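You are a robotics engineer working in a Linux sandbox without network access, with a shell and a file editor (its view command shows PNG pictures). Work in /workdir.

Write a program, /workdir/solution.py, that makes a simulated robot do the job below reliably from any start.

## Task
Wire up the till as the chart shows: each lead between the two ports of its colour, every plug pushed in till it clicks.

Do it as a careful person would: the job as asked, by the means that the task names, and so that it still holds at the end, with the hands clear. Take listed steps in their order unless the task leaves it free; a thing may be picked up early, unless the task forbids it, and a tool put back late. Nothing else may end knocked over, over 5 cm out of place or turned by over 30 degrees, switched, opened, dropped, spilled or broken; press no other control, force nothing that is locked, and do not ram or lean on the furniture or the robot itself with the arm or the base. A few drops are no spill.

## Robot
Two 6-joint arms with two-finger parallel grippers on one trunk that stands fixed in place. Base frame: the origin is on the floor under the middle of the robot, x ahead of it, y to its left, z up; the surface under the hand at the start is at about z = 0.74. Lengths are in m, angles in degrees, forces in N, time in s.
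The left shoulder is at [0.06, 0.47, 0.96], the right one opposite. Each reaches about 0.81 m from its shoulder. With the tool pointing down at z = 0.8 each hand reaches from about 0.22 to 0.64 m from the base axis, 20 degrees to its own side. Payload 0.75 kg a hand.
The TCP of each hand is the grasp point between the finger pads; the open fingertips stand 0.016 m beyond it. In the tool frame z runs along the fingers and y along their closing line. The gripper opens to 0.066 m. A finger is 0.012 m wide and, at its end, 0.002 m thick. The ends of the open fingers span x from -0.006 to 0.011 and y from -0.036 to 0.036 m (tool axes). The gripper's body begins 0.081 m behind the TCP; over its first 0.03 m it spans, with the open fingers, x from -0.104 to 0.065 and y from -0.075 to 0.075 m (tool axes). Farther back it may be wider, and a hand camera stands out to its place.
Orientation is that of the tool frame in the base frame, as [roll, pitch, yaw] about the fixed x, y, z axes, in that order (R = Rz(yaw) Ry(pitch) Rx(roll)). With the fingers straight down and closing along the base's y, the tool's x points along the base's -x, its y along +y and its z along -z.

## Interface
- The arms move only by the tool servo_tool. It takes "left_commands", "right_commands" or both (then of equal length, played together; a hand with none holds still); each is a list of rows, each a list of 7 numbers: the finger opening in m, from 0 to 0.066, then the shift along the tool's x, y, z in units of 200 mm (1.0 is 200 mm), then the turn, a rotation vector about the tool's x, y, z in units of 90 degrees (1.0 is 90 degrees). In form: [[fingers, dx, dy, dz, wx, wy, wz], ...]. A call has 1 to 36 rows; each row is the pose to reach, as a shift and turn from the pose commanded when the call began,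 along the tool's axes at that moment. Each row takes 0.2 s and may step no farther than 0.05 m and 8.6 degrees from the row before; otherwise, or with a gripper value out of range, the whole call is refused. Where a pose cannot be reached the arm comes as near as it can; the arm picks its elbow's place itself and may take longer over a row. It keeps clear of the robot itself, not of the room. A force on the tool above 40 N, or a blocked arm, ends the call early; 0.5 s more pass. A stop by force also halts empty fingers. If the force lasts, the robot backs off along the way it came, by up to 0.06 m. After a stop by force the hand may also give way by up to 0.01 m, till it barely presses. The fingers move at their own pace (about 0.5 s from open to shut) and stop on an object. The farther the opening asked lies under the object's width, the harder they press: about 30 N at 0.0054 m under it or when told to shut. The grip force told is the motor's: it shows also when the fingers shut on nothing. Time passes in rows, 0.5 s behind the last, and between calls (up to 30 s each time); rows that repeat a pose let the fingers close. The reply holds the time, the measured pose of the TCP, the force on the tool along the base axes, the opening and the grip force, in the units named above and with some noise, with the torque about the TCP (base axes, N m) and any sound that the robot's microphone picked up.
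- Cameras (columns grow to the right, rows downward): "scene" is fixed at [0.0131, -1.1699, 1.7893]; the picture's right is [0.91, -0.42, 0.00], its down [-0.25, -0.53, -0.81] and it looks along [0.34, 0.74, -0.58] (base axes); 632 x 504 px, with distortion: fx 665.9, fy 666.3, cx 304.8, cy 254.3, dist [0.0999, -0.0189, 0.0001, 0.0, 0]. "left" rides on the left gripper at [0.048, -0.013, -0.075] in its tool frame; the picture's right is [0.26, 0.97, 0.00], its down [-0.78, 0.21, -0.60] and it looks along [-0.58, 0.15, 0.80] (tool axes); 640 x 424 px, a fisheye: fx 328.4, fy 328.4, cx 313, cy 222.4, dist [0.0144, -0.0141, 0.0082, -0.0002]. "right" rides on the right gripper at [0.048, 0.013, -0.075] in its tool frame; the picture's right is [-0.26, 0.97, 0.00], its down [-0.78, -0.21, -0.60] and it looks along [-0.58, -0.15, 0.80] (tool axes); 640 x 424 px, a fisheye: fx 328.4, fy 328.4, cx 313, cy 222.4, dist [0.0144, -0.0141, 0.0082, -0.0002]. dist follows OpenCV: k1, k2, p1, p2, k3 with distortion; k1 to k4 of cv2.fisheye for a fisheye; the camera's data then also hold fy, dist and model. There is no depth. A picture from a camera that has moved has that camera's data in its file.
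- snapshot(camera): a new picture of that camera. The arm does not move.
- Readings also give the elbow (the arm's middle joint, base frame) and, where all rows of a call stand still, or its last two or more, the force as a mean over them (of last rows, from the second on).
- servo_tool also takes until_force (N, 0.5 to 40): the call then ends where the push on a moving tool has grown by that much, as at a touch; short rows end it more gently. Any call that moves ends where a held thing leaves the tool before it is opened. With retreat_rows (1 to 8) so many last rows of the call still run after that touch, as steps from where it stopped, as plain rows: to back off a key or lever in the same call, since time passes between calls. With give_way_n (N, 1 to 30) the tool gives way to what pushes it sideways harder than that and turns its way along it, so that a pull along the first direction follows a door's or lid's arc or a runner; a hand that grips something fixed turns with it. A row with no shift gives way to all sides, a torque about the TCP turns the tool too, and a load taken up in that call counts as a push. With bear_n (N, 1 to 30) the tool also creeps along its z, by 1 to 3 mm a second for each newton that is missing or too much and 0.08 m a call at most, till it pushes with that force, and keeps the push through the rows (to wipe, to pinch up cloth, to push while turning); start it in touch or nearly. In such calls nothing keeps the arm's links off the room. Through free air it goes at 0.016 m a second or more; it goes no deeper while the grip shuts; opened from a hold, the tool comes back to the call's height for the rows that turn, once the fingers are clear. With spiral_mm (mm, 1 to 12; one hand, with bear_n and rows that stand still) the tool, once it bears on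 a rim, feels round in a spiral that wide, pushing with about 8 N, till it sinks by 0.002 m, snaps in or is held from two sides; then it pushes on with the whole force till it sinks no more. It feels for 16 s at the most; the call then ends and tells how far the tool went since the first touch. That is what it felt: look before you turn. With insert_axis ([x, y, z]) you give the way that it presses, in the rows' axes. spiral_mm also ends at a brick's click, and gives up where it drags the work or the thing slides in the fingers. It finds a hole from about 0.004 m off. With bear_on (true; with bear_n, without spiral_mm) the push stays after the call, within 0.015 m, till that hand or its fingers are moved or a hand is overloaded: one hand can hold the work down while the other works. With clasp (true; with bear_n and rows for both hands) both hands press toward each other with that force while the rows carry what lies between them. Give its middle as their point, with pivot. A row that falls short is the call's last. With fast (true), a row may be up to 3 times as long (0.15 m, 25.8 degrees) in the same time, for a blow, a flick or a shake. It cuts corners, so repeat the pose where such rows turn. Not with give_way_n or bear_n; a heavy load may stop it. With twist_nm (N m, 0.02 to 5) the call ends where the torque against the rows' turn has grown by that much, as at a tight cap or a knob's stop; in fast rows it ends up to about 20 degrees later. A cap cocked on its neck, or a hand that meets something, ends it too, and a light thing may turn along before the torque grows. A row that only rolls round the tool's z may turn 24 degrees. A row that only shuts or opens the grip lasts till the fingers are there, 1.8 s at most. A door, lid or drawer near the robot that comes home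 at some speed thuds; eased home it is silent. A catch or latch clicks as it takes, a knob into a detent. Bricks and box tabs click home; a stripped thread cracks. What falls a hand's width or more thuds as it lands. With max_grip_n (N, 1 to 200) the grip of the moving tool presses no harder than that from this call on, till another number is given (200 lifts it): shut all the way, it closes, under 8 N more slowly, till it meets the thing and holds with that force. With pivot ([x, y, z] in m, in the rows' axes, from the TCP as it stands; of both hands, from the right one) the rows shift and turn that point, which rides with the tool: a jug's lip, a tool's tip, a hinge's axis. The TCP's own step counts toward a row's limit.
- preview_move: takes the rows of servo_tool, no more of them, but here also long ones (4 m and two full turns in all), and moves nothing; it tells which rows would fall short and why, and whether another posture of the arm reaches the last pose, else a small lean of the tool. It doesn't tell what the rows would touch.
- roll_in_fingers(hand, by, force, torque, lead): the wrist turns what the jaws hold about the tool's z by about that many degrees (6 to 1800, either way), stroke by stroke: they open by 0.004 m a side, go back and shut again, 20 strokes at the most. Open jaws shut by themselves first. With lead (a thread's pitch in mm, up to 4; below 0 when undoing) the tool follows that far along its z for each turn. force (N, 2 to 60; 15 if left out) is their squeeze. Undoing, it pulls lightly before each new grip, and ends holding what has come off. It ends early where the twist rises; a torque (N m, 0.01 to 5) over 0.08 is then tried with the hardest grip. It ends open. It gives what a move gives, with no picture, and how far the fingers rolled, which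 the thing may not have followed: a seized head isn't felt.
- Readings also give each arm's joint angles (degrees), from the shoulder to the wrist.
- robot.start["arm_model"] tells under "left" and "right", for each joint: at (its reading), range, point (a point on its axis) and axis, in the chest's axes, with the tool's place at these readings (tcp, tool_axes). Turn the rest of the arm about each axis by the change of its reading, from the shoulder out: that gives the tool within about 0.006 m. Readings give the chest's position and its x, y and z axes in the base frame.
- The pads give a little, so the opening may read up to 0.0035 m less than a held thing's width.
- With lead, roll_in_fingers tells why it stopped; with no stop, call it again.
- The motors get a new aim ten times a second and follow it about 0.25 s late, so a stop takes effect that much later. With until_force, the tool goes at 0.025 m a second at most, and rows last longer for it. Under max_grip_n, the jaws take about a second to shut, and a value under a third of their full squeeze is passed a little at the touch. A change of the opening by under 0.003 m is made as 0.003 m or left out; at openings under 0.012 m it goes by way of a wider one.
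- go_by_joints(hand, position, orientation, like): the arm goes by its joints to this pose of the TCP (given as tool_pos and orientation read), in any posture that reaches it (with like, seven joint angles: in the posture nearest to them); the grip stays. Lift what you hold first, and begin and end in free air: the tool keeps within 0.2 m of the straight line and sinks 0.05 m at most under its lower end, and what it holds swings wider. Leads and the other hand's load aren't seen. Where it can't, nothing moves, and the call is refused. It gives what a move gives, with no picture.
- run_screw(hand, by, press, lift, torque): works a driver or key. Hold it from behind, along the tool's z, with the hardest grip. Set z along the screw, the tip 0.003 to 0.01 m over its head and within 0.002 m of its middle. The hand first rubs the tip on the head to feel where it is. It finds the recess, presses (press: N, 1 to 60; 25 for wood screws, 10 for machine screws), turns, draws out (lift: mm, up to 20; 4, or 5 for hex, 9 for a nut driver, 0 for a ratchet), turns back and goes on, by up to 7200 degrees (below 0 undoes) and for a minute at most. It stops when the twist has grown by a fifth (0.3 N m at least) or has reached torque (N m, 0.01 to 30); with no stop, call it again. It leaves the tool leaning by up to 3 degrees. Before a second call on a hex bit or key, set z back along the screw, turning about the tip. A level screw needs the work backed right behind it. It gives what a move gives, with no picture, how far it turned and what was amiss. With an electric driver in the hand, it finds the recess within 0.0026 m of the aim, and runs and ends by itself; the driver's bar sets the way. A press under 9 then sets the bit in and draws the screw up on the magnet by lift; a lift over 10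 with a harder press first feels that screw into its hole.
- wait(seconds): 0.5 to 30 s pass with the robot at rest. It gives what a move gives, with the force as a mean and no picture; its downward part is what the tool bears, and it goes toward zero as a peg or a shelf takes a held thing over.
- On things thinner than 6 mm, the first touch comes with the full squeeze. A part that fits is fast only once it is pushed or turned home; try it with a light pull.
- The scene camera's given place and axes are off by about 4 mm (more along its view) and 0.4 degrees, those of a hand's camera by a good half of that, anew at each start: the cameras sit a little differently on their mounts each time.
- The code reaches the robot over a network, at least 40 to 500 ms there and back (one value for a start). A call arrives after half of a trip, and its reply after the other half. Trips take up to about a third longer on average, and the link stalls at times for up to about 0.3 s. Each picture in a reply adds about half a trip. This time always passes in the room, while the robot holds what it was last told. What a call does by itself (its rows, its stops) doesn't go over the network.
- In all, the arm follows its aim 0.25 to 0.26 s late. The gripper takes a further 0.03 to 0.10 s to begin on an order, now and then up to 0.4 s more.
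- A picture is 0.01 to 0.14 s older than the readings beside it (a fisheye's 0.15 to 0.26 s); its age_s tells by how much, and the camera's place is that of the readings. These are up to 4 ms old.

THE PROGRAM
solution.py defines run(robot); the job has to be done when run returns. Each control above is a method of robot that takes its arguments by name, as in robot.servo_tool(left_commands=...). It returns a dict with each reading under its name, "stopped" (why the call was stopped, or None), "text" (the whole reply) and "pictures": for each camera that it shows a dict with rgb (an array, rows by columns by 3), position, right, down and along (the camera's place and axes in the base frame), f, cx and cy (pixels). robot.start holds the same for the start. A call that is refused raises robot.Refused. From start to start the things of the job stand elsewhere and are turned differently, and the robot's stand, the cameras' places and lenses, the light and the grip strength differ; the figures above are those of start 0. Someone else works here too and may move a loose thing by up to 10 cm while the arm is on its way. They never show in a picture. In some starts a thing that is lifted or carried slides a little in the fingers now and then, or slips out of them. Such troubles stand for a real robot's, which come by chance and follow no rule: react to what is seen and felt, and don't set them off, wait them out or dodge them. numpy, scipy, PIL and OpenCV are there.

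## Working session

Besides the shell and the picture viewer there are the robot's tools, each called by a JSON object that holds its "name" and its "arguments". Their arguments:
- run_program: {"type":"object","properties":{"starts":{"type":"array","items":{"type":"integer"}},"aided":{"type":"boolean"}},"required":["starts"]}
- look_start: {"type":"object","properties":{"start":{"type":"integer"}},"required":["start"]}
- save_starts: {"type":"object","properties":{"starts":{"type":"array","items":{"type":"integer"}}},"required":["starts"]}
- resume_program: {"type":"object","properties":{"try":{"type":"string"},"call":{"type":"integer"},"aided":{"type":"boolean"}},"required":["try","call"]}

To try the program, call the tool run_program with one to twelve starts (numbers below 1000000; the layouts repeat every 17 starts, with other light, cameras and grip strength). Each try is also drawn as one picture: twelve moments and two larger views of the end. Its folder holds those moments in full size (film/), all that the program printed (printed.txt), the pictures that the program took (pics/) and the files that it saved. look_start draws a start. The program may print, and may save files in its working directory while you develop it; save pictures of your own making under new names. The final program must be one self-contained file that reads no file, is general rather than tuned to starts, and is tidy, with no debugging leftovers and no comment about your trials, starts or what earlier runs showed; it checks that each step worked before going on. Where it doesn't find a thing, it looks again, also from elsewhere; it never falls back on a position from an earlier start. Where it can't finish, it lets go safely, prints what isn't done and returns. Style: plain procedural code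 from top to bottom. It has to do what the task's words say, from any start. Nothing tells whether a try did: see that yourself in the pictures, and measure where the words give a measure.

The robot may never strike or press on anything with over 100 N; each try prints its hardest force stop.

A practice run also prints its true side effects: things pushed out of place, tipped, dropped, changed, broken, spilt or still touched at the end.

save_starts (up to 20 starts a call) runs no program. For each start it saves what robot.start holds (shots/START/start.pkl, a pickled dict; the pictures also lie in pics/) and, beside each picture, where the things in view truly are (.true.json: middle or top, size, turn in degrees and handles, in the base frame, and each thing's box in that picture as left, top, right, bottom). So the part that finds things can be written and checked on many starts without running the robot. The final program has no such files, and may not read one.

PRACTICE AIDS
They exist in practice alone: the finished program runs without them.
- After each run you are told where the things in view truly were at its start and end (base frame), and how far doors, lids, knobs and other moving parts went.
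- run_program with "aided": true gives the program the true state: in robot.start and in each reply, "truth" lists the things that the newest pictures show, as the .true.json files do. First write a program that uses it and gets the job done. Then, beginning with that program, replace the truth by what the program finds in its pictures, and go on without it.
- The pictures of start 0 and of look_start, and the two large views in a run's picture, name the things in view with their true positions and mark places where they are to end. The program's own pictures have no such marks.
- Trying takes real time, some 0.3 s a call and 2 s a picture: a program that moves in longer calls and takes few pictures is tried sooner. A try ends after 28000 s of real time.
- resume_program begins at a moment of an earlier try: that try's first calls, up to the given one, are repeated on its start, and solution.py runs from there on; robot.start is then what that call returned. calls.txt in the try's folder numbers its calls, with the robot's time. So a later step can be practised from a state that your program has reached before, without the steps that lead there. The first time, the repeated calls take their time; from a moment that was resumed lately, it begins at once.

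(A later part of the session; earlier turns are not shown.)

```bash
cd /workdir; cat src/b_vision.py
```

```text
# ---------------------------------------------------------------- pictures

def wood_gain(rgb):
    """Gains for red, green and blue that give the table top its usual colour."""
    hue, sat, value = cv2.split(cv2.cvtColor(np.float32(rgb) / 255, cv2.COLOR_RGB2HSV))
    wood = np.float32(rgb[(hue > 22) & (hue < 44) & (sat > 0.18) & (sat < 0.62) & (value > 0.25) & (value < 0.95)])
    return WOOD / WOOD[1] / np.median(wood / wood[:, 1:2], axis=0) if len(wood) > 2000 else np.ones(3)


def fisheye(lens, angle):
    k, a2 = lens["dist"], angle * angle
    return 1 + a2 * (k[0] + a2 * (k[1] + a2 * (k[2] + a2 * k[3])))


def to_rays(lens, pixels):
    flat = (pixels - [lens["cx"], lens["cy"]]) / [lens["f"], lens["fy"]]
    angle = radius = np.linalg.norm(flat, axis=-1, keepdims=True)
    for _ in range(4):
        angle = radius / fisheye(lens, angle)
    return np.concatenate([unit(flat) * np.sin(angle), np.cos(angle)], axis=-1)


def to_pixels(lens, points):
    angle = np.arccos(np.clip(unit(points)[..., 2:], -1, 1))
    return unit(points[..., :2]) * angle * fisheye(lens, angle) * [lens["f"], lens["fy"]] + [lens["cx"], lens["cy"]]


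def sample(image, pixels, outside=0.0):
    return ndimage.map_coordinates(np.float32(image), [pixels[..., 1], pixels[..., 0]], order=1, cval=outside)


def outline(image, mask, colour):
    """Points on the rim of a colour's patches, to a fraction of a pixel, with their outward directions."""
    rows, cols = np.nonzero(mask & ~ndimage.binary_erosion(mask, border_value=1))
    down, right = np.gradient(cv2.GaussianBlur(np.float32(mask), (0, 0), 1.2))
    out = -np.c_[right[rows, cols], down[rows, cols]]
    keep = np.linalg.norm(out, axis=1) > 0.08
    points, out = np.c_[cols, rows][keep].astype(float), unit(out[keep])
    tint = cv2.GaussianBlur(image @ np.float32(TINT[colour]), (0, 0), 0.6)
    steps = np.linspace(-3, 3, 13)
    for _ in range(2):
        across = sample(tint, points[:, None] + steps[:, None] * out[:, None])
        low = across[:, -3:].mean(axis=1)
        rise = np.maximum(across[:, :3].mean(axis=1) - low, 1e-3)
        share = np.clip((across - low[:, None]) / rise[:, None], -0.1, 1.1)
        move = 0.5 * (share.sum(axis=1) - share[:, 0] / 2 - share[:, -1] / 2) - 3
        points = points + np.clip(move, -2, 2)[:, None] * out
    keep = (rise > 10) & (abs(move) < 0.7) & (points > 4).all(axis=1) & (points < np.array(mask.shape[::-1]) - 5).all(axis=1)
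    return points[keep], out[keep]


def make_view(hand, picture):
    arm = ARM[hand]
    lens = {key: picture[key] for key in ("f", "fy", "cx", "cy", "dist")}
    image = np.float32(picture["rgb"] * arm["gain"])
    hue, sat, value = cv2.split(cv2.cvtColor(cv2.GaussianBlur(image, (0, 0), 0.7) / 255, cv2.COLOR_RGB2HSV))
    view = {"hand": hand, "lens": lens, "mask": {}, "edges": {}, "sat": sat, "value": value,
            "wood": (hue > 20) & (hue < 46) & (sat > 0.28) & (value > 0.12),
            "joints": joints_for(hand, camera_pose(picture) @ inverse(arm["mount"]))}
    for colour, (first, last, least) in HUE.items():
        strength = sat * value * (((hue - first) % 360 < last - first) & (sat > least))
        mask = strength > np.maximum(0.07, 0.4 * cv2.dilate(strength, np.ones((11, 11))))
        points, out = outline(image, mask, colour)
        rays = to_rays(lens, points)
        view["mask"][colour] = mask
        view["edges"][colour] = rays, unit(to_rays(lens, points + out) - rays)
    view["camera"] = true_camera(hand, view["joints"])
    return view


# ---------------------------------------------------------------- fitting plugs and ports to outlines

def box_distance(points, half, rounding):
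    over = abs(points) - np.array(half) + rounding
    return np.linalg.norm(np.maximum(over, 0), axis=-1) + np.minimum(over.max(axis=-1), 0) - rounding


def plug_distance(colour, points):
    behind = -points[..., 0] - BODY[colour][0]
    cone = np.hypot(points[..., 1], points[..., 2]) - BOOT[1] + (BOOT[1] - BOOT[2]) * behind / BOOT[0]
    boot = np.maximum(cone, np.maximum(behind - BOOT[0], -behind - 0.002))
    return np.minimum(box_distance(points, BODY[colour], ROUNDING), boot)


def slope(distance, points):
    return unit(np.stack([distance(points + d) - distance(points - d) for d in np.eye(points.shape[1]) * 2e-4], axis=1))


def plug_rim(colour, eye, rays):
    """For each ray: by how much it misses the plug, where it comes nearest, and the outward direction there."""
    depth, span = -rays @ eye, 0.03
    for count in (21, 7, 7):
        trials = depth[:, None] + np.linspace(-span, span, count)
        miss = plug_distance(colour, eye + trials[..., None] * rays[:, None])
        depth, span = trials[np.arange(len(rays)), miss.argmin(axis=1)], 2 * span / (count - 1)
    points = eye + depth[:, None] * rays
    out = slope(lambda p: plug_distance(colour, p), points)
    out = unit(out - rays * np.sum(out * rays, axis=1, keepdims=True))
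    on_plug = points[:, 0] > 0.002 - BODY[colour][0] - BOOT[0]
    return np.where(on_plug, miss.min(axis=1) + 0.0008 * depth, 1.0), points, out


def plate_distance(colour, points):
    return np.maximum(box_distance(points, PLATE[:2], PLATE[2]), -box_distance(points, HOLE[colour][:2], HOLE[colour][2]))


def plate_rim(colour, eye, rays):
    depth = -eye[0] / np.maximum(rays[:, 0], 1e-3)
    points = eye + depth[:, None] * rays
    flat = np.c_[np.zeros(len(rays)), slope(lambda p: plate_distance(colour, p), points[:, 1:])]
    out = unit(np.cross(np.cross([1, 0, 0], flat), rays))
    lean = np.sum(out * flat, axis=1)
    return plate_distance(colour, points[:, 1:]) * abs(lean) - 0.0009 * depth, points, out * np.sign(lean)[:, None]


def fit(view, colour, rim, guess, spread, gates=(6, 4, 3, 2, 1.5, 1.5), start=None):
    """Moves a pose till its shape lies on the colour's outline. The spread tells how far (m) and by how
    many degrees it may be off the guess, along its own axes. Gives the pose and the length of rim matched (m)."""
    rays, outs = view["edges"][colour]
    pose = guess if start is None else start
    toward = apply(inverse(view["camera"]), pose[:3, 3])
    near = (np.linalg.norm(np.cross(rays, toward), axis=1) < 0.036) & (rays @ toward > 0)
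    rays, outs = rays[near], outs[near]
    pixel = np.linalg.norm(toward) / view["lens"]["f"]
    firmness = 1 / (np.array(spread) * [1, 1, 1, RAD, RAD, RAD]) ** 2
    if len(rays) < 12:
        return pose, 0.0
    for gate in gates:
        camera = inverse(pose) @ view["camera"]
        miss, points, out = rim(colour, camera[:3, 3], rays @ camera[:3, :3].T)
        agrees = np.sum(out * (outs @ camera[:3, :3].T), axis=1) > 0.7
        weight = agrees * np.clip(1 - (miss / pixel / gate) ** 2, 0, 1) ** 2
        rows = np.c_[out, np.cross(points, out)]
        weighted = rows.T * weight / (0.8 * pixel) ** 2
        off = frame_twist(inverse(guess) @ pose)
        pose = pose @ twist_frame(np.linalg.solve(weighted @ rows + np.diag(firmness), weighted @ miss - firmness * off))
    return pose, np.sum(weight > 0.2) * pixel


def plug_points(colour):
    """Points whose hulls make up a plug's body and its boot."""
    corners = np.array(np.meshgrid([-1, 1], [-1, 1], [-1, 1])).reshape(3, -1).T
    body = (corners[:, None] * (np.array(BODY[colour]) - 0.002 * (1 - np.eye(3)))).reshape(-1, 3)
    ring = np.array([[0, np.cos(a), np.sin(a)] for a in np.arange(8) * np.pi / 4])
    back = np.array([-BODY[colour][0], 0, 0])
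    return body, np.vstack([back + ring * BOOT[1], back - [BOOT[0], 0, 0] + ring * BOOT[2]])


def lying_plug(colour, x, y, yaw, on_side):
    return frame([x, y, TABLE_Z + BODY[colour][1 if on_side else 2]], rot_z(yaw) @ rot_x(on_side * np.pi / 2))


def draw_hull(shape, pixels):
    canvas = np.zeros(shape, np.uint8)
    cv2.fillConvexPoly(canvas, cv2.convexHull(np.int32(np.round(pixels * 8))), 1, shift=3)
    return canvas


def match_plug(view, colour, spot, free):
    """The likeliest poses of a plug lying near a spot on the table, by matching its silhouette to the free mask."""
    eye, step = view["camera"][:3, 3], 0.001
    along = unit(spot - eye)
    right = unit(np.cross(along, view["camera"][:3, 1]))
    axes = np.array([right, np.cross(along, right)])
    grid = (np.stack(np.meshgrid(np.arange(101), np.arange(101)), axis=-1) - 50) * step
    patch = sample(free, to_pixels(view["lens"], apply(inverse(view["camera"]), spot + grid @ axes)))
    found = []
    for on_side in (False, True)[:1 + (colour != "red")]:
        for yaw in np.arange(0, 360, 12) * RAD:
            pose = lying_plug(colour, *spot[:2], yaw, on_side)
            ways = [apply(pose, part) - eye for part in plug_points(colour)]
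            body, boot = [draw_hull((71, 71), (w * ((spot - eye) @ along / (w @ along))[:, None]) @ axes.T / step + 35) for w in ways]
            whole = body | boot
            pattern = np.float32(whole) + 1.5 * (whole - body) - 0.8 * (cv2.dilate(whole, np.ones((7, 7))) - whole)
            _, score, _, best = cv2.minMaxLoc(cv2.matchTemplate(patch, np.float32(pattern), cv2.TM_CCORR))
            way = spot + (np.array(best) - 15) * step @ axes - eye
            place = eye + way * (spot[2] - eye[2]) / way[2]
            found.append((score / pattern.clip(0).sum(), on_side, lying_plug(colour, *place[:2], yaw, on_side)))
    return sorted(found, key=lambda f: -f[0])


def plug_look(view, colour, pose):
    """How well a plug at this pose explains the picture: the share of its body and of its boot in its colour,
    the share of that colour where its metal tip would be, and its silhouette."""
    mask = view["mask"][colour]
    local = inverse(view["camera"]) @ pose
    body, boot = [draw_hull(mask.shape, to_pixels(view["lens"], apply(local, part))) > 0 for part in plug_points(colour)]
    return mask[body].sum() / max(body.sum(), 1), mask[boot & ~body].mean() if (boot & ~body).any() else 1.0, body | boot


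def find_plugs(view, colour, rough=False):
    """The plugs of a colour that lie on the table, each as a dict with its pose. Rough: the camera's pose is still in doubt."""
    free = view["mask"][colour].copy()
    eye, turn = view["camera"][:3, 3], view["camera"][:3, :3]
    thickness = cv2.distanceTransform(np.uint8(free), cv2.DIST_L2, 5)
    rows, cols = np.nonzero((thickness > 2.5) & (thickness >= cv2.dilate(thickness, np.ones((7, 7)))))
    rays = to_rays(view["lens"], np.c_[cols, rows].astype(float)) @ turn.T
    depth = (TABLE_Z + 0.0065 - eye[2]) / np.minimum(rays[:, 2], -1e-3)
    spots, radius = eye + rays * depth[:, None], thickness[rows, cols] * depth / view["lens"]["f"]
    likely = (radius > 0.0042) & (radius < 0.017) & (depth < 0.5) & (rays[:, 2] < -0.3) & (spots[:, 0] < 0.72)
    spread = (0.02, 0.02, 0.02, 4, 4, 20) if rough else (0.01, 0.01, 0.002, 4, 3, 20)
    plugs, tried = [], []
    for i in sorted(np.nonzero(likely)[0], key=lambda i: -radius[i]):
        if not free[rows[i], cols[i]] or any(np.linalg.norm(spots[i] - t) < 0.012 for t in tried):
            continue
        tried.append(spots[i])
        matches, fits = match_plug(view, colour, spots[i], free), []
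        for score, on_side, guess in matches:
            if score < max(0.5, matches[0][0] - 0.12) or len(fits) == 4:
                break
            if any(on_side == f["on_side"] and guess[:3, 0] @ f["pose"][:3, 0] > 0.8 for f in fits):
                continue
            order = [0, 2, 1, 3, 5, 4] if on_side else range(6)
            pose, rim = fit(view, colour, plug_rim, guess, np.array(spread)[order])
            body, boot, shape = plug_look(view, colour, pose)
            off = abs(pose[2, 3] - guess[2, 3]) / spread[2]
            fits.append({"colour": colour, "pose": pose, "on_side": on_side, "rim": rim, "filled": body, "shape": shape,
                         "merit": rim / 0.11 + body + 0.5 * boot - 0.02 * off ** 2 - 0.04 * on_side})
        best = max(fits, key=lambda f: f["merit"], default=None)
        if best and best["rim"] > 0.045 and best["filled"] > 0.7 and free[best["shape"]].mean() > 0.6:
            shape = best.pop("shape")
            free &= ~shape
            around = ndimage.binary_dilation(shape, iterations=6) & ~ndimage.binary_dilation(shape, iterations=2)
            if view["wood"][around].mean() > 0.35:
                plugs.append(best)
    return plugs


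def find_ports(view, colour, rough=False):
    """The poses of the empty ports of a colour that are wholly in sight."""
    eye, turn = view["camera"][:3, 3], view["camera"][:3, :3]
    labels, _ = ndimage.label(view["mask"][colour])
    ports = []
    for label, box in enumerate(ndimage.find_objects(labels), 1):
        patch = labels[box] == label
        if not 80 < patch.sum() < 12000:
            continue
        pixels = np.argwhere(patch)[:, ::-1] + [box[1].start, box[0].start]
        hull = cv2.convexHull(np.int32(pixels))
        area = cv2.contourArea(hull) + cv2.arcLength(hull, True) / 2
        ray = turn @ to_rays(view["lens"], pixels.mean(axis=0))
        if not 0.5 < patch.sum() / area < 0.99 or ray[0] < 0.2:
            continue
        fits = []
        for yaw in (0, -25 * RAD, 25 * RAD):
            facing = max(ray @ rot_z(yaw)[:, 0], 0.1)
            place = eye + ray * view["lens"]["f"] * np.sqrt(4 * PLATE[0] * PLATE[1] * facing / area)
            if abs(place[2] - PORT_Z) > 0.06 or not 0.3 < place[0] < 0.75:
                continue
            if not rough:
                place = eye + ray * (PORT_Z - eye[2]) / ray[2] if ray[2] < -0.25 else place
            spread = (0.03, 0.03, 0.03, 4, 4, 15) if rough else (0.02, 0.02, 0.002, 0.3, 0.3, 15)
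            pose, rim = fit(view, colour, plate_rim, frame(place, rot_z(yaw)), spread, (8, 5, 3, 2, 1.5, 1.5))
            whole = (cv2.arcLength(hull, True) + 2 * np.sqrt(np.pi * max(area - patch.sum(), 0))) * gap(pose, view["camera"]) / view["lens"]["f"]
            fits.append((rim / whole, pose))
        share, pose = max(fits, key=lambda f: f[0], default=(0, None))
        if share > 0.55 and abs(pose[2, 3] - PORT_Z) < (0.04 if rough else 0.008) and plate_look(view, colour, pose):
            ports.append(pose)
    return ports


def plate_look(view, colour, pose):
    """Whether the picture shows this colour all over the plate, but neither in its hole nor around it."""
    grid = np.array(np.meshgrid(np.linspace(-0.018, 0.018, 25), np.linspace(-0.014, 0.014, 21))).reshape(2, -1).T
    seen = sample(view["mask"][colour], to_pixels(view["lens"], apply(inverse(view["camera"]) @ pose, np.c_[np.zeros(len(grid)), grid])))
    distance, hole = plate_distance(colour, grid), box_distance(grid, HOLE[colour][:2], HOLE[colour][2]) < -0.0015
    return seen[distance < -0.0015].mean() > 0.88 and seen[hole].mean() < 0.5 and seen[(distance > 0.0015) & ~hole].mean() < 0.25


# ---------------------------------------------------------------- calibration

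def group_sightings(views, rough):
    """Gathers what the views show into landmarks: (height, [(view, place in its camera's frame), ...])."""
    marks = []
    for view in views:
        view["camera"] = true_camera(view["hand"], view["joints"])
        for colour in COLOURS:
            sights = [("port", PORT_Z, pose) for pose in find_ports(view, colour, rough)]
            sights += [("plug", TABLE_Z + BODY[colour][1 if p["on_side"] else 2], p["pose"])
                       for p in find_plugs(view, colour, rough) if p["filled"] > 0.88 and p["rim"] > 0.07]
            for kind, height, pose in sights:
                sight = (view, apply(inverse(view["camera"]), pose[:3, 3]))
                marks.append({"kind": (kind, colour), "height": height, "sights": [sight]})
    return marks


def mark_place(mark):
    return np.median([apply(true_camera(view["hand"], view["joints"]), local) for view, local in mark["sights"]], axis=0)


def merge_marks(marks, reach):
    """Joins sightings of one kind from different views, the nearest first."""
    marks = [dict(mark, place=mark_place(mark)) for mark in marks]
    while True:
        pairs = [(np.linalg.norm(a["place"] - b["place"]) / reach[a["kind"][0]], i, j)
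                 for i, a in enumerate(marks) for j, b in enumerate(marks[:i])
                 if a["kind"] == b["kind"] and not any(u is v for u, _ in a["sights"] for v, _ in b["sights"])]
        if not pairs or min(pairs)[0] > 1:
            return marks
        _, i, j = min(pairs)
        other = marks.pop(i)
        marks[j]["sights"] = marks[j]["sights"] + other["sights"]
        marks[j]["place"] = mark_place(marks[j])


def adjust(views, marks):
    """Finds the arms' errors that make all sightings of each landmark agree."""
    spread = np.r_[np.array([1, 0.7, 0.7, 3, 2, 3]) * RAD, [0.0012] * 3, [0.2 * RAD] * 3, [0.003] * 3, [0.4 * RAD] * 2]
    sights = [(k, next(i for i, v in enumerate(views) if v is view), local)
              for k, mark in enumerate(marks) for view, local in mark["sights"]]
    which, where, local = (np.array(column) for column in zip(*sights))
    heights = np.array([mark["height"] for mark in marks])
    sure = np.array([0.0005 if mark["kind"][0] == "port" else 0.001 for mark in marks])
    ranges = np.linalg.norm(local, axis=1, keepdims=True)
    ways = local / ranges

    def misfit(x):
        errors = dict(zip(HANDS, x.reshape(2, -1) * spread))
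        cameras = np.array([true_camera(v["hand"], v["joints"], errors[v["hand"]]) for v in views])[where]
        places = np.einsum("nij,nj->ni", cameras[:, :3, :3], local) + cameras[:, :3, 3]
        along = np.einsum("nij,nj->ni", cameras[:, :3, :3], ways)
        outer = along[:, :, None] * along[:, None, :]
        root = (np.eye(3) - outer) / (0.0003 + 0.0015 * ranges[..., None]) + outer / (0.15 * ranges[..., None] ** 2)
        info, pull = np.zeros((len(marks), 3, 3)), np.zeros((len(marks), 3))
        info[:, 2, 2], pull[:, 2] = 1 / sure ** 2, heights / sure ** 2
        np.add.at(info, which, root @ root)
        np.add.at(pull, which, np.einsum("nij,nj->ni", root @ root, places))
        best = np.linalg.solve(info, pull[..., None])[..., 0]
        return np.r_[np.einsum("nij,nj->ni", root, places - best[which]).ravel(), (best[:, 2] - heights) / sure, x]

    x = np.concatenate([ARM[hand]["errors"] / spread for hand in HANDS])
    for loss in ("soft_l1", "cauchy"):
        x = least_squares(misfit, x, loss=loss, f_scale=2.0, max_nfev=25).x
    for hand, errors in zip(HANDS, x.reshape(2, -1) * spread):
        ARM[hand]["errors"] = errors


def calibrate(views):
    """Works out the arms' errors from the plugs and ports in the views. Gives the landmarks."""
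    sightings = group_sightings(views, True)
    adjust(views, sightings)
    adjust(views, merge_marks(sightings, {"port": 0.05, "plug": 0.015}))
    adjust(views, merge_marks(sightings, {"port": 0.03, "plug": 0.012}))
    marks = merge_marks(group_sightings(views, False), {"port": 0.02, "plug": 0.008})
    adjust(views, marks)
    for view in views:
        view["camera"] = true_camera(view["hand"], view["joints"])
    return marks
```

```bash
cd /workdir; cat src/c_motion.py src/d_world.py
```

```text
# ---------------------------------------------------------------- moving

def tool_turn(yaw, tilt, lean=0.0):
    """The fingers point down and by the tilt toward the heading; the camera looks that way from behind them."""
    return rot_z(yaw) @ rot_x(lean) @ rot_y(np.pi - tilt)


def backed(pose, distance):
    return pose @ frame((0, 0, -distance))


def joint_room(q):
    """By how many degrees the joints stay within their working range; below zero they do not."""
    return min((q / RAD - JOINT_RANGE[0]).min(), (JOINT_RANGE[1] - q / RAD).min())


def between(a, b, step, turn):
    """Poses along the straight way from a to b, b included."""
    way = frame_twist(inverse(a) @ b)
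    count = int(max(1, np.ceil(np.linalg.norm(way[:3]) / step), np.ceil(np.linalg.norm(way[3:]) / turn)))
    return [a @ twist_frame(way * k / count) for k in range(1, count + 1)]


def swing(a, b):
    """Readings along the way on which every joint turns evenly."""
    count = int(np.ceil(abs((b - a) * [1.3, 1.3, 1, 0.8, 0.8, 0.7]).max() / (4 * RAD))) + 1
    return [a + (b - a) * k / count for k in range(1, count + 1)]


def listen(reply):
    HEARD.append(str(reply.get("heard", "")))
    return reply


def trailing(arm, q):
    """By how much the joints read beyond their aims at this posture; the shoulder's share grows with the reach."""
    reach = arm["upper"] * np.sin(q[1] + arm["crank"]) + arm["fore"] * np.sin(q[1] + q[2])
    return np.where(arm["way"] > 0, *LAG) * [1, reach / 0.43, 1, 1, 1, 1]


def send(robot, hand, aims, **options):
    """Gives the motors these aims one after the other, in as many rows and calls as that takes."""
    arm = ARM[hand]
    aims = [pose for a, b in zip([arm["aim"]] + aims, aims) for pose in between(a, b, 0.047, 8 * RAD)]
    for first in range(0, len(aims), 36):
        part = aims[first:first + 36]
        ways = [frame_twist(inverse(arm["aim"]) @ aim) for aim in part]
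        rows = [[float(v) for v in (arm["opening"], *way[:3] / 0.2, *way[3:] / (np.pi / 2))] for way in ways]
        reply = listen(robot.servo_tool(**{hand + "_commands": rows}, **options))
        arm["joints"], arm["width"] = joints_for(hand, read_pose(reply, hand)), reply[hand + "_gripper_width"]
        arm["force"] = np.array(reply.get(hand + "_mean force", reply[hand + "_ft_force"]))
        if "the measured one" in reply["text"]:
            arm["aim"] = read_pose(reply, hand)
        elif reply["stopped"] or "out of reach" in reply["text"]:
            arm["aim"] = pose_for(hand, arm["joints"] - trailing(arm, arm["joints"]))
        else:
            arm["aim"] = part[-1]
            continue
        raise RuntimeError(f"the {hand} arm was held up")


def follow(robot, hand, path):
    """Takes the joints through these readings. Each joint trails its aim by its friction, so the aim runs ahead."""
    arm = ARM[hand]
    aim, last, turned, aims = joints_for(hand, arm["aim"]), arm["joints"], arm["joints"], []
    for q in path:
        moves = abs(q - last) > 0.03 * RAD
        turned = np.where(moves & (np.sign(q - last) != arm["way"]), last, turned)
        arm["way"] = np.where(moves, np.sign(q - last), arm["way"])
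        aim = np.where(moves, q - trailing(arm, q), aim)
        last = np.where(moves, q, last)
        aims.append(pose_for(hand, aim))
    send(robot, hand, aims + aims[-1:] * 2)
    # A joint that has just slid some way tells where its aim really is.
    slid = (arm["joints"] - turned) * arm["way"] > 0.3 * RAD
    arm["aim"] = pose_for(hand, np.where(slid, arm["joints"] - trailing(arm, arm["joints"]), aim))


def go_straight(robot, hand, *poses, step=0.02):
    stops = [true_tool(hand), *poses]
    follow(robot, hand, [readings_for(hand, pose) for a, b in zip(stops, stops[1:]) for pose in between(a, b, step, 6 * RAD)])


def step_aim(robot, hand, step):
    send(robot, hand, [pose_for(hand, joints_for(hand, ARM[hand]["aim"]) + step)] * 3)


def nudge(robot, hand, pose):
    """A small step: the aim moves by what is missing, and through most of the play of a joint that has to turn back."""
    arm = ARM[hand]
    step = readings_for(hand, pose) - arm["joints"]
    back = (step * arm["way"] < 0) & (abs(step) > np.array([0.08, 0.1, 0.12, 0.6, 0.4, 0.6]) * RAD)
    arm["way"] = np.where(back, -arm["way"], arm["way"])
    step_aim(robot, hand, step + 0.7 * back * arm["way"] * (LAG[1] - LAG[0]))


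def ease_off(robot, hand):
    """Takes the push off the tool without moving it."""
    arm = ARM[hand]
    send(robot, hand, [pose_for(hand, arm["joints"] - trailing(arm, arm["joints"]))] * 2)


def set_fingers(robot, hand, opening):
    ARM[hand]["opening"] = opening
    send(robot, hand, [ARM[hand]["aim"]] * 5)


def look(robot, hand):
    return make_view(hand, listen(robot.snapshot(camera=hand))["pictures"][hand])


# ---------------------------------------------------------------- what stands where

def port_pose(port):
    return FACES[port["device"]] @ frame((0, port["offset"], 0))


def note_port(port, pose):
    FACES[port["device"]] = frame(pose[:3, 3], rot_z(heading(pose))) @ frame((0, -port["offset"], 0))


def empty_ports(colour):
    return [port for port in PORTS if port["colour"] == colour and not port["wired"]]


def seated(port):
    """The pose of a plug that is home in this port."""
    return port_pose(port) @ frame((-BODY[port["colour"]][0], 0, 0))


def plug_box(colour, pose):
    length = BODY[colour][0] + (TIP[colour] + BOOT[0]) / 2
    return pose @ frame(((TIP[colour] - BOOT[0]) / 2, 0, 0)), (length, *BODY[colour][1:])


def device_boxes():
    return [(face @ frame(((front + back) / 2, 0, top - 0.2 - PORT_Z)), ((back - front) / 2, half, 0.2))
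            for name, face in FACES.items() for front, back, half, top in DEVICES[name]["boxes"]]


def obstacles(loose=()):
    """The boxes to keep clear of: the deck, the devices, the plugs in them and these loose plugs."""
    boxes = [(frame((DECK[0] - 0.5, 0, DECK[1] - 0.02)), (0.5, 1.0, 0.02))] + device_boxes()
    boxes += [plug_box(port["colour"], seated(port)) for port in PORTS if port["wired"]]
    return boxes + [plug_box(plug["colour"], plug["pose"]) for plug in loose]


def clearance(points, boxes):
    into = np.array([inverse(pose) for pose, _ in boxes])
    local = points @ into[:, :3, :3].transpose(0, 2, 1) + into[:, None, :3, 3]
    return box_distance(local, np.array([half for _, half in boxes])[:, None], 0).min()


def hand_points(opening):
    """Points on the outside of the gripper in the tool's frame; the first eight are the corners of the fingertips."""
    fingers = [(x, side * (opening / 2 + y), 0.016 - t) for t in (0, 0.008, 0.016, 0.03, 0.045, 0.06, 0.075)
               for x in (-0.002 - 0.2 * t, 0.008 + 0.32 * t) for y in (0, 0.002 + 0.37 * t) for side in (-1, 1)]
    wide = max(0.064, opening / 2 + 0.042)
    body = [(x, y * wide, z) for z in (-0.081, -0.12) for y in (-1, -0.5, 0, 0.5, 1) for x in (-0.035, 0, 0.035)]
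    ends = [(x, y, z) for z in (-0.081, -0.12) for y in (-0.035, 0, 0.035) for x in (-0.104, -0.07, 0.065)]
    return np.array(fingers + body + ends)


def cords_at(points):
    cells = np.round((points[..., :2] - GRID[0, 0, :2]) / CELL).astype(int).clip(0, np.array(CORDS.shape) - 1)
    return CORDS[cells[..., 0], cells[..., 1]]


def on_open_table(view, plug):
    """False for what only seems to lie on the table: a spot inside a device, or one behind a plug that is home."""
    eye, place = view["camera"][:3, 3], plug["pose"][:3, 3]
    homes = [seated(port)[:3, 3] for port in PORTS if port["wired"] and port["colour"] == plug["colour"]]
    return (clearance(place[None], obstacles()[:1] + device_boxes()) > 0
            and all(np.linalg.norm(np.cross(home - eye, unit(place - eye))) > 0.012 for home in homes))


def is_gone(view, plug):
    """Whether a near view shows bare table where the plug was."""
    shape = plug_look(view, plug["colour"], plug["pose"])[2]
    bare = view["wood"] & ~view["mask"][plug["colour"]]
    return gap(plug["pose"], view["camera"]) < 0.31 and shape.sum() > 50 and bare[shape].mean() > 0.8


def take_in(view):
    """Brings the loose plugs and the map of the cords up to date. Gives the plugs that the view shows."""
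    shown, bodies = [], np.zeros(view["wood"].shape, bool)
    for colour in COLOURS:
        seen = [plug for plug in find_plugs(view, colour) if on_open_table(view, plug)]
        seen.sort(key=lambda plug: -plug["merit"])
        known = [plug for plug in LOOSE[colour] if not is_gone(view, plug)]
        LOOSE[colour] = []
        for plug in [plug for plug in seen if gap(plug["pose"], view["camera"]) < 0.31] + known + seen:
            apart = all(gap(plug["pose"], other["pose"]) > 0.013 for other in LOOSE[colour])
            if apart and len(LOOSE[colour]) < len(empty_ports(colour)):
                LOOSE[colour].append(plug)
        for plug in LOOSE[colour]:
            bodies |= ndimage.binary_dilation(plug_look(view, colour, plug["pose"])[2], iterations=4)
        shown += seen
    local = apply(inverse(view["camera"]), GRID)
    pixels, near = to_pixels(view["lens"], local), np.linalg.norm(local, axis=-1) < 0.31
    CORDS[near & (sample(view["wood"] | bodies, pixels) > 0.5)] = 0
    for number, colour in enumerate(COLOURS, 1):
        CORDS[near & (sample(view["mask"][colour] & ~bodies, pixels) > 0.5)] = number
    return shown


def place_devices(marks, views):
    """Sets the devices' faces from the ports among the landmarks. False if they do not add up to the chart."""
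    places = {}
    for colour in COLOURS:
        found = sorted((mark for mark in marks if mark["kind"] == ("port", colour)), key=lambda mark: -len(mark["sights"]))
        found = [mark_place(mark) for mark in found]
        pair = found[:1] + [place for place in found if np.linalg.norm(place - found[0]) > 0.04][:1]
        if len(pair) < 2:
            return False
        for port, place in zip(empty_ports(colour), sorted(pair, key=lambda place: -place[1])):
            places[port["device"], colour] = place
    for name, device in DEVICES.items():
        spots = np.array([places[name, colour] for colour in device["ports"]])
        offsets = np.array(list(device["ports"].values()))
        if len(spots) > 1:
            yaw = np.arctan2(spots[-1, 0] - spots[0, 0], spots[0, 1] - spots[-1, 1])
        else:
            poses = [(gap(pose, view["camera"]), pose) for view in views for pose in find_ports(view, *device["ports"])
                     if np.linalg.norm(pose[:3, 3] - spots[0]) < 0.03]
            yaw = np.average([heading(pose) for _, pose in poses], weights=[far ** -4 for far, _ in poses]) if poses else 0.0
        middles = spots - offsets[:, None] * rot_z(yaw)[:, 1]
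        if np.ptp(middles, axis=0).max() > 0.012:
            return False
        FACES[name] = frame([*middles.mean(axis=0)[:2], PORT_Z], rot_z(yaw))
    return True


# ---------------------------------------------------------------- routes

def post(hand, x, y, z, yaw, tilt):
    """A pose given for the left hand in metres and degrees, mirrored for the right one."""
    return frame((x, y * SIDE[hand], z), tool_turn(yaw * SIDE[hand] * RAD, tilt * RAD))


def route_margin(hand, path):
    """How far (m) the gripper stays off things along these readings."""
    points, boxes = hand_points(max(ARM[hand]["opening"], ARM[hand]["width"])), obstacles()
    points = np.vstack([points, PAD + [[-0.028, 0, 0.012], [0.025, 0, 0]]]) if ARM[hand]["opening"] == 0 else points
    places = [apply(true_tool(hand, q), points) for q in path]
    return min(min(clearance(place, boxes), place[:, 2].min() - TABLE_Z - 0.02) for place in places)


def travel(robot, hand, goal):
    """Goes through free air by the lowest route that keeps clear of things."""
    arm, here = ARM[hand], true_tool(hand)
    last = readings_for(hand, goal)
    enough = min(0.025, route_margin(hand, [arm["joints"]]), route_margin(hand, [last])) - 0.003
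    routes = []
    for inward, up in ((0, 0), (0, 0.025), (0.4, 0.025), (0, 0.06), (0.6, 0.06), (1, 0.11), (1, 0.17)):
        vias = [shifted(pose, (inward * (0.31 - pose[0, 3]), 0, np.clip(0.82 + up - pose[2, 3], 0, up))) for pose in (here, goal)]
        stops = [arm["joints"]] + [readings_for(hand, via) for via in vias if up] + [last]
        path = [q for a, b in zip(stops, stops[1:]) for q in swing(a, b)]
        routes.append((route_margin(hand, path), path))
        if routes[-1][0] >= enough and all(joint_room(q) > -3 for q in stops[1:]):
            break
    else:
        margin, path = max(routes, key=lambda route: route[0])
        if margin < min(0, enough):
            raise RuntimeError(f"the {hand} arm has no free route")
    follow(robot, hand, path)


def take_turn(robot, hand):
    """Parks the other arm, so that this one has the table to itself."""
    other = HANDS[1 - HANDS.index(hand)]
    parked = post(other, 0.28, 0.46, 1.0, 0, 0)
    if gap(true_tool(other), parked) > 0.05:
        travel(robot, other, parked)
```

```bash
cd /workdir; cat src/e_plan.py
```

```text
# ---------------------------------------------------------------- choosing grips and places

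def tool_at_port(port, held, depth, off=(0.0, 0.0)):
    """The tool's pose with the held plug's tip this deep in the port; below zero it is before the face."""
    colour = port["colour"]
    return port_pose(port) @ frame((depth - BODY[colour][0] - TIP[colour], *off)) @ inverse(held)


def port_room(hand, port, held):
    """The joints' room in degrees while the held plug goes into the port; below zero it cannot be done."""
    home = tool_at_port(port, held, TIP[port["colour"]])
    if clearance(apply(home, hand_points(0.03)), obstacles()) < 0.003:
        return -1.0
    return min(joint_room(readings_for(hand, tool_at_port(port, held, depth))) for depth in (-0.05, 0.025))


def held_as_planned(tilt):
    return inverse(frame(-tool_turn(0, tilt * RAD) @ PAD - [0.004, 0, 0], tool_turn(0, tilt * RAD)))


def grip_opening(plug, grip):
    width = 2 * BOOT[1] if grip["along"] < -0.015 else 2 * BODY[plug["colour"]][2 if plug["on_side"] else 1]
    return width + grip["spare"]


def grasp_pose(plug, grip):
    """The tool's pose with the fingers on either side of the plug and their tips at the table."""
    yaw = heading(plug["pose"]) + np.pi * grip["reverse"]
    turn = tool_turn(yaw, grip["tilt"] * RAD, grip["lean"] * RAD)
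    pose = frame(apply(plug["pose"], np.array([grip["along"], 0, 0])) - turn @ PAD, turn)
    under = plug["pose"][2, 3] - BODY[plug["colour"]][1 if plug["on_side"] else 2]
    floor = np.clip(under, TABLE_Z - 0.003, TABLE_Z + 0.001)
    up = rot_z(yaw) @ rot_x(grip["lean"] * RAD)[:, 2]
    return shifted(pose, up / up[2] * (floor - apply(pose, hand_points(grip_opening(plug, grip))[:8])[:, 2].min()))


def grip_trouble(plug, grip):
    """What speaks against a grip where the plug lies: little room for the joints, or things under the fingers."""
    pose, opening = grasp_pose(plug, grip), grip_opening(plug, grip)
    room = min(joint_room(readings_for(grip["hand"], backed(pose, back))) for back in (0, 0.07))
    if room < 0:
        return np.inf
    points = np.vstack([apply(backed(pose, back), hand_points(opening)) for back in (0, 0.03)])
    fixed = clearance(points, obstacles())
    if fixed < 0.004 or apply(pose, hand_points(opening)[56:])[:, 2].min() < TABLE_Z + 0.008:
        return np.inf
    others = [plug_box(p["colour"], p["pose"]) for plugs in LOOSE.values() for p in plugs if gap(p["pose"], plug["pose"]) > 0.008]
    loose = clearance(points, others) if others else 1.0
    across = np.linspace((opening - grip["spare"]) / 2 + 0.001, opening / 2 + 0.003, 5)
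    swept = np.array([(x, side * y, 0.014) for x in np.linspace(-0.006, 0.012, 8) for y in across for side in (-1, 1)])
    cords = np.mean(cords_at(apply(pose, swept)) > 0)
    return (0.12 * max(0, 8 - room) + 150 * max(0, 0.01 - fixed) + 1200 * max(0, 0.003 - loose)
            + min(6, 50 * cords) + sum(2.5 * likeness(plug, grip, *miss) for miss in MISSES))


def likeness(plug, grip, missed_pose, missed_grip):
    """How much a grip resembles one that has failed."""
    if gap(plug["pose"], missed_pose) > 0.02:
        return 0.0
    return np.mean([grip[key] == missed_grip[key] for key in ("hand", "tilt", "lean", "reverse", "along")]) ** 3


def port_cost(plug, port):
    """A lead stays uncrossed if its left plug goes to its left port."""
    ports = empty_ports(plug["colour"])
    others = [p for p in LOOSE[plug["colour"]] if gap(p["pose"], plug["pose"]) > 0.008]
    if len(ports) < 2 or not others:
        return 0.0
    is_left = rot_z(heading(plug["pose"]))[:, 1] @ (plug["pose"] - others[0]["pose"])[:3, 3] > 0
    return 0.0 if is_left == (port is ports[0]) else 1.0


def choose_grip(plug, hands=HANDS):
    """The best grip for a plug: one that takes it straight to a port, or else one to lay it somewhere better."""
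    grips = []
    for hand in hands:
        for tilt in (25, 20, 30, 15, 35, 10, 40, 45, 0, -10, -20):
            ways = [(port_cost(plug, port) + 0.12 * max(0, 8 - room), port) for port in empty_ports(plug["colour"])
                    for room in [port_room(hand, port, held_as_planned(tilt))] if room > 0 and tilt >= 10 and not plug["on_side"]]
            way_cost, port = min(ways, key=lambda way: way[0], default=(0, None))
            for lean, reverse, along, spare in itertools.product((0, 10, -10, 20, -20, 30, -30, 38, -38), (False, True),
                                                                 (-0.004, -0.009, 0.003, 0.009, -0.022), (0.014, 0.008)):
                direct = port is not None and abs(lean) <= 20 and not reverse and abs(along + 0.003) < 0.007
                cost = way_cost + 0.02 * abs(tilt - 25) if direct else 3.5 + 0.02 * abs(tilt - (0 if plug["on_side"] else 15))
                cost += 0.07 * abs(lean) + 0.5 * reverse + 70 * abs(along + 0.004) + 0.5 * ((spare < 0.01) != (abs(lean) > 15))
                grips.append({"hand": hand, "tilt": tilt, "lean": lean, "reverse": reverse, "along": along, "spare": spare,
                              "port": port if direct else None, "cost": cost})
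    best = None
    for grip in sorted(grips, key=lambda grip: grip["cost"]):
        if best and grip["cost"] >= best["cost"]:
            break
        grip["cost"] += grip_trouble(plug, grip)
        if grip["cost"] < (best["cost"] if best else np.inf):
            best = grip
    return best


def tool_at_rest(colour, held, spot, roll):
    """The tool's pose with the held plug at a spot (x, y, heading), rolled, and it or the gripper just on the table."""
    pose = frame([spot[0], spot[1], TABLE_Z], rot_z(spot[2]) @ rot_x(roll)) @ inverse(held)
    hand = apply(pose, hand_points(0.02))[:, 2]
    lowest = min(hand[:56].min(), hand[56:].min() - 0.008, apply(pose @ held, plug_points(colour)[0])[:, 2].min())
    return shifted(pose, (0, 0, TABLE_Z + 0.0005 - lowest))


def choose_rest(hand, colour, held, on_side, port):
    """Where to lay the held plug so that a hand can take it to a port: the tool's pose there."""
    ports = [port] if port else empty_ports(colour)
    takers = [(h, tilt) for p in ports for h in HANDS for tilt in (15, 25, 35) if port_room(h, p, held_as_planned(tilt)) > 3]
    others = [p for plugs in LOOSE.values() for p in plugs]
    boxes, here = obstacles(others), true_tool(hand) @ held
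    anchors = [port_pose(p) for p in PORTS if p["colour"] == colour and p["wired"]]
    own = COLOURS.index(colour) + 1
    space = ndimage.distance_transform_edt((CORDS == 0) | (CORDS == own) & (len(anchors) > 0)) * CELL
    spots = []
    for x, y, yaw in itertools.product(np.arange(0.27, 0.48, 0.02), np.arange(-0.4, 0.36, 0.02), np.arange(-60, 61, 20) * RAD):
        plug = lying_plug(colour, x, y, yaw, False)
        axis = apply(plug, np.array([[a, 0, 0] for a in (-0.04, -0.02, 0, 0.02)]))
        cells = np.round((axis[:, :2] - GRID[0, 0, :2]) / CELL).astype(int)
        cost = 100 * max(0, 0.035 - space[cells[:, 0], cells[:, 1]].min()) + 4 * gap(plug, here) + 15 * max(0, 0.32 - x)
        cost += 0.5 * np.arccos(np.clip(plug[:3, 0] @ here[:3, 0], -1, 1)) + sum(30 * max(0, gap(plug, a) - 0.25) for a in anchors)
        spots.append((cost, (x, y, yaw), plug, axis))
    best = (np.inf, None)
    for cost, spot, plug, axis in sorted(spots, key=lambda s: s[0]):
        if cost >= best[0]:
            break
        cost += 80 * max(0, 0.045 - clearance(axis, boxes)) + 60 * max(0, 0.07 - clearance(axis, device_boxes()))
        if cost >= best[0]:
            continue
        rooms = [min(joint_room(readings_for(h, plug @ frame(turn=rot_z(swerve)) @ inverse(held_as_planned(tilt))))
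                     for swerve in (-0.6, 0.6)) for h, tilt in takers]
        cost += 0.3 * np.clip(12 - max(rooms, default=0), 0, 20)
        for roll in (48 * RAD, -48 * RAD) if on_side else (0.0,):
            pose = tool_at_rest(colour, held, spot, roll + on_side * np.sign(here[2, 1]) * np.pi / 2)
            room = min(joint_room(readings_for(hand, p)) for p in (pose, backed(pose, 0.07), shifted(pose, (0, 0, 0.05))))
            if cost < best[0] and room > 2 and clearance(apply(pose, hand_points(0.035)), boxes) > 0.008:
                best = (cost, pose)
    return best[1]
```

```bash
cd /workdir; cat src/f_act.py src/g_main.py
```

```text
# ---------------------------------------------------------------- looking for things

def view_from(robot, hand, place):
    take_turn(robot, hand)
    travel(robot, hand, post(hand, *place))
    return look(robot, hand)


def survey(robot):
    """Looks over the table with both hands' cameras, learns the arms' errors and finds the devices and the plugs."""
    views = []
    for places in (POSTS[:6], POSTS[6:]):
        views += [view_from(robot, hand, place) for hand in HANDS[::-1] for place in places]
        marks = calibrate(views)
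        if place_devices(marks, views):
            for view in views:
                take_in(view)
            return
    raise RuntimeError("the eight ports were not all found")


def search(robot, colour):
    """Looks from one post after another, near the colour's cord first, till one of its loose plugs shows."""
    cord = GRID[CORDS == COLOURS.index(colour) + 1]
    middle = np.median(cord, axis=0) if len(cord) else np.zeros(3)
    for hand, place in sorted(itertools.product(HANDS, POSTS), key=lambda p: gap(post(p[0], *p[1]), frame(middle))):
        take_in(view_from(robot, hand, place))
        if LOOSE[colour]:
            return
    raise RuntimeError(f"no loose {colour} plug was found")


def forget(plug):
    LOOSE[plug["colour"]] = [p for p in LOOSE[plug["colour"]] if gap(p["pose"], plug["pose"]) > 0.013]


def sight(robot, hand, plug):
    """The plug as a new picture shows it."""
    view, colour = look(robot, hand), plug["colour"]
    seen = [p for p in take_in(view) if p["colour"] == colour and gap(p["pose"], plug["pose"]) < 0.02]
    if seen:
        return min(seen, key=lambda p: gap(p["pose"], plug["pose"]))
    pose, rim = fit(view, colour, plug_rim, plug["pose"], (0.003, 0.003, 0.003, 3, 3, 3), (10, 7, 4, 3, 2, 1.5))
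    if rim > 0.045 and plug_look(view, colour, pose)[0] > 0.55:
        return dict(plug, pose=pose)
    forget(plug)
    raise RuntimeError(f"the {colour} plug is not where it was")


def squared(held, on_side):
    """A plug's pose in the tool's frame as shut fingers leave it: in the middle, with its sides along the pads."""
    pitch = np.arctan2(held[2, 0], -held[0, 0])
    return frame(held[:3, 3] * [1, 0, 1], tool_turn(0, pitch).T @ rot_x(on_side * np.pi / 2))


def check_load(view):
    """Measures how the held plug sits in the fingers. False if the picture does not show that clearly."""
    arm = ARM[view["hand"]]
    load, tool, fits = arm["load"], true_tool(view["hand"], view["joints"]), []
    spread = np.array([0.003, 0.002, 0.003, 0.5, 5, 0.5])[[0, 2, 1, 3, 5, 4] if load["on_side"] else range(6)]
    for pitch, x, z in itertools.product((0, -12, 12, -25, 25, -40, 40), (0, -0.004, 0.004), (0, 0.004, -0.004)):
        slid = frame(PAD + [x, 0, z], rot_y(pitch * RAD)) @ frame(-PAD) @ squared(load["pose"], load["on_side"])
        pose, rim = fit(view, load["colour"], plug_rim, tool @ slid, spread)
        body, boot, _ = plug_look(view, load["colour"], pose)
        fits.append((rim + 0.03 * body + 0.02 * boot, pose))
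        if fits[0][0] > 0.095:
            break
    merit, pose = max(fits, key=lambda f: f[0])
    if merit > 0.075:
        load["pose"] = inverse(tool) @ pose
    return merit > 0.075


def check_port(view, port):
    """Measures where the port is. False if the picture does not show it near its place."""
    fits = []
    for x, y in itertools.product((0, 0.006, -0.006), (0, 0.004, -0.004, 0.008, -0.008)):
        guess = port_pose(port) @ frame((x, y, 0))
        fits.append(fit(view, port["colour"], plate_rim, guess, (0.005, 0.005, 0.002, 0.3, 0.3, 2)))
        if fits[0][1] > 0.08:
            break
    pose, rim = max(fits, key=lambda f: f[1])
    if rim > 0.05:
        note_port(port, pose)
    return rim > 0.05


# ---------------------------------------------------------------- handling a plug

def pick(robot, plug, grip):
    """Takes the plug off the table; the arm's load then tells how it is held."""
    hand, colour = grip["hand"], plug["colour"]
    arm = ARM[hand]
    take_turn(robot, hand)
    arm["opening"] = grip_opening(plug, grip)
    travel(robot, hand, backed(grasp_pose(plug, grip), 0.07))
    MISSES.append((plug["pose"], grip))
    plug = sight(robot, hand, plug)
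    MISSES.pop()
    grip = choose_grip(plug, [hand])
    if grip is None:
        raise RuntimeError(f"the {hand} hand cannot take the {colour} plug")
    MISSES.append((plug["pose"], grip))
    arm["opening"] = grip_opening(plug, grip)
    if abs(frame_twist(inverse(true_tool(hand)) @ backed(grasp_pose(plug, grip), 0.07)) / np.repeat([0.015, 0.2], 3)).max() > 1:
        travel(robot, hand, backed(grasp_pose(plug, grip), 0.07))
    go_straight(robot, hand, backed(grasp_pose(plug, grip), 0.022))
    plug = sight(robot, hand, plug)
    pose = grasp_pose(plug, grip)
    go_straight(robot, hand, backed(pose, 0.012), backed(pose, 0.004), step=0.006)
    for _ in range(3):
        nudge(robot, hand, pose)
        if abs(apply(inverse(pose), true_tool(hand)[:3, 3]) / [0.002, 0.0015, 0.001]).max() < 1:
            break
    set_fingers(robot, hand, 0.0)
    flat, edgewise = (abs(arm["width"] + 0.001 - 2 * half) < 0.0018 for half in BODY[colour][1:])
    by_boot = grip["along"] < -0.015 and 0.004 < arm["width"] < 0.011
    if not (flat or edgewise or by_boot):
        let_go(robot, hand, max(arm["width"] + 0.008, grip_opening(plug, grip)))
        raise RuntimeError(f"the fingers did not shut on the {colour} plug alone")
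    MISSES.pop()
    forget(plug)
    on_side = plug["on_side"] if by_boot else not flat
    arm["load"] = {"colour": colour, "on_side": on_side, "port": grip["port"], "firm": not by_boot,
                   "pose": squared(inverse(true_tool(hand)) @ plug["pose"], on_side)}
    go_straight(robot, hand, shifted(true_tool(hand), (0, 0, 0.055)))
    arm["load"]["firm"] &= check_load(look(robot, hand))


def let_go(robot, hand, opening):
    """Opens the fingers, draws them back and looks at what they have left."""
    ease_off(robot, hand)
    ARM[hand]["load"] = None
    set_fingers(robot, hand, opening)
    go_straight(robot, hand, backed(true_tool(hand), 0.065))
    view = look(robot, hand)
    take_in(view)
    return view


def lay_down(robot, hand):
    """Lays the held plug flat on the table, where it is easy to take to its port."""
    arm = ARM[hand]
    load = arm["load"]
    rest = choose_rest(hand, load["colour"], load["pose"], load["on_side"], load["port"])
    if rest is None:
        raise RuntimeError(f"there is no place to lay the {load['colour']} plug")
    travel(robot, hand, shifted(rest, (0, 0, 0.045)))
    go_straight(robot, hand, shifted(rest, (0, 0, 0.003)), step=0.012)
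    nudge(robot, hand, rest)
    let_go(robot, hand, max(arm["width"], 2 * BODY[load["colour"]][1]) + 0.012)


def ports_in_reach(hand):
    """The empty ports that the held plug can go into, held as it is; the one it is meant for comes first."""
    load = ARM[hand]["load"]
    if not load["firm"] or load["on_side"] or load["pose"][0, 0] > -0.55 or load["pose"][2, 0] < 0.05:
        return []
    ports = [port for port in empty_ports(load["colour"]) if port_room(hand, port, load["pose"]) > -1]
    return sorted(ports, key=lambda port: port is not load["port"])


def tip_in_port(hand, port):
    """Where the held plug's tip is in the port's frame."""
    plug = inverse(port_pose(port)) @ true_tool(hand) @ ARM[hand]["load"]["pose"]
    return plug[:3, 3] + plug[:3, 0] * (BODY[port["colour"]][0] + TIP[port["colour"]])


def line_up(robot, hand, port, off):
    """Brings the plug up before the port, measuring both anew on the way. False if it has to be taken anew."""
    load = ARM[hand]["load"]
    travel(robot, hand, tool_at_port(port, load["pose"], -0.062, off + [0, 0.008]))
    for depth, above in ((-0.042, 0.004), (-0.026, 0.002)):
        go_straight(robot, hand, tool_at_port(port, load["pose"], depth, off + [0, above]), step=0.008)
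        view = look(robot, hand)
        load["firm"] = check_load(view)
        if not any(other is port for other in ports_in_reach(hand)):
            return False
        if not check_port(view, port):
            raise RuntimeError(f"the {port['colour']} port of the {port['device']} is not where it was")
    return True


def creep(robot, hand, port, shift, push=np.zeros(3)):
    """Moves the aim by a shift and by a change of the tip's push, both along the port's axes.
    The shoulder and the elbow have much play, so they only ever turn the way that leads into the port."""
    arm, axes = ARM[hand], port_pose(port)[:3, :3]
    step, inward = (readings_for(hand, shifted(true_tool(hand), axes @ s)) - arm["joints"] for s in (shift, [0.001, 0, 0]))
    way = np.r_[np.sign(step[0]) if abs(step[0]) > 0.05 * RAD else arm["way"][0], np.sign(inward[1:3]), arm["way"][3:]]
    step[1:3] *= step[1:3] * way[1:3] > 0
    step += 0.6 * (way != arm["way"]) * way * (LAG[1] - LAG[0])
    arm["way"] = way
    tip = apply(arm["load"]["pose"], np.array([BODY[port["colour"]][0] + TIP[port["colour"]], 0, 0]))
    step_aim(robot, hand, step + (axes @ push) @ jacobian(hand, tip) / STIFFNESS)


def push_home(robot, hand, port, off):
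    """Creeps along the port's axis: by sight up to the port, and then so that the plug bears no load across it."""
    arm, axes = ARM[hand], port_pose(port)[:3, :3]
    free = [arm["force"]]
    HEARD.clear()
    while len(free) < 15 and (tip := tip_in_port(hand, port))[0] < -0.0025:
        creep(robot, hand, port, [np.clip(-0.4 * tip[0], 0.002, 0.004), *0.6 * (off - tip[1:])])
        free.append(arm["force"])
    free, touched = np.median(free[-4:], axis=0), False
    for _ in range(45):
        tip, push = tip_in_port(hand, port), (free - arm["force"]) @ axes
        if (push[0] > 8 and tip[0] < 0.004) or push[0] > 22 or tip[0] > TIP[port["colour"]] + 0.01:
            return False
        touched = touched or push[0] > 2 or tip[0] > 0.003
        if touched:
            creep(robot, hand, port, [0.0012, 0, 0], push * [0, -0.9, -0.9])
        else:
            creep(robot, hand, port, [0.0012, *0.4 * (off - tip[1:])])
        if any("snap" in sound for sound in HEARD):
            return True
    return False


def follow_device(hand, port):
    """A device that has slid before the plug is where the plug's front now is."""
    beyond = tip_in_port(hand, port)[0] - TIP[port["colour"]]
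    note_port(port, port_pose(port) @ frame((max(beyond, 0), 0, 0)))


def plug_in(robot, hand, port):
    """Puts the held plug into the port, or backs away with it if that fails."""
    arm = ARM[hand]
    for _ in range(4):
        off = np.array(AIM_OFFSETS[port["tries"] % len(AIM_OFFSETS)])
        if not line_up(robot, hand, port, off):
            return
        port["tries"] += 1
        clicked = push_home(robot, hand, port, off)
        ease_off(robot, hand)
        follow_device(hand, port)
        if clicked:
            port["wired"] = True
            let_go(robot, hand, arm["width"] + 0.011)
            return
        go_straight(robot, hand, shifted(true_tool(hand), -0.035 * port_pose(port)[:3, 0]), step=0.005)


# ---------------------------------------------------------------- the job

def next_plug(robot, rounds):
    """The plug to take next, and the grip for it: easy ones first, and a lead that is begun before the others."""
    open_colours = [colour for colour in COLOURS if empty_ports(colour)]
    ranks = {colour: 2.5 * len(empty_ports(colour)) + 0.5 * ORDER.index(colour) + 2 * max(0, rounds[colour] - 4)
             for colour in open_colours}
    first = min(ranks, key=ranks.get)
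    if not LOOSE[first]:
        rounds[first] += 1
        search(robot, first)
    choices = [(ranks[colour] + grip["cost"], plug, grip) for colour in open_colours for plug in LOOSE[colour]
               for grip in [choose_grip(plug)] if grip]
    if not choices:
        LOOSE[first].clear()
        raise RuntimeError("no plug can be taken")
    return min(choices, key=lambda choice: choice[0])[1:]


def empty_hands(robot):
    """After a mishap: a plug that is still held is laid down, and both hands come up clear of things."""
    for hand, arm in ARM.items():
        if arm["load"] and arm["width"] < 0.003:
            arm["load"] = None
        if true_tool(hand)[2, 3] < 0.8:
            ease_off(robot, hand)
            if not arm["load"] and arm["opening"] == 0:
                set_fingers(robot, hand, arm["width"] + 0.012)
            way = -0.03 * (true_tool(hand) @ arm["load"]["pose"])[:3, 0] if arm["load"] else np.zeros(3)
            go_straight(robot, hand, shifted(true_tool(hand), way), backed(shifted(true_tool(hand), way), 0.04))
        if arm["load"]:
            lay_down(robot, hand)
        arm["opening"] = max(arm["opening"], 0.03)


def wire_up(robot):
    rounds = dict.fromkeys(COLOURS, 0)
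    for _ in range(40):
        if all(port["wired"] for port in PORTS):
            return
        try:
            empty_hands(robot)
            plug, grip = next_plug(robot, rounds)
            rounds[plug["colour"]] += 1
            pick(robot, plug, grip)
            for port in ports_in_reach(grip["hand"])[:1]:
                plug_in(robot, grip["hand"], port)
        except (RuntimeError, robot.Refused) as trouble:
            print(f"Trying again: {trouble}.")


def job(robot):
    for hand in HANDS:
        set_up_arm(robot.start, hand)
    try:
        survey(robot)
        wire_up(robot)
    except (RuntimeError, robot.Refused) as trouble:
        print(f"Giving up: {trouble}.")
    try:
        empty_hands(robot)
        for hand in HANDS:
            take_turn(robot, hand)
    except (RuntimeError, robot.Refused) as trouble:
        print(f"The hands could not be cleared: {trouble}.")
    for port in PORTS:
        if not port["wired"]:
            print(f"Not done: the {port['colour']} port of the {port['device']} has no plug.")
```

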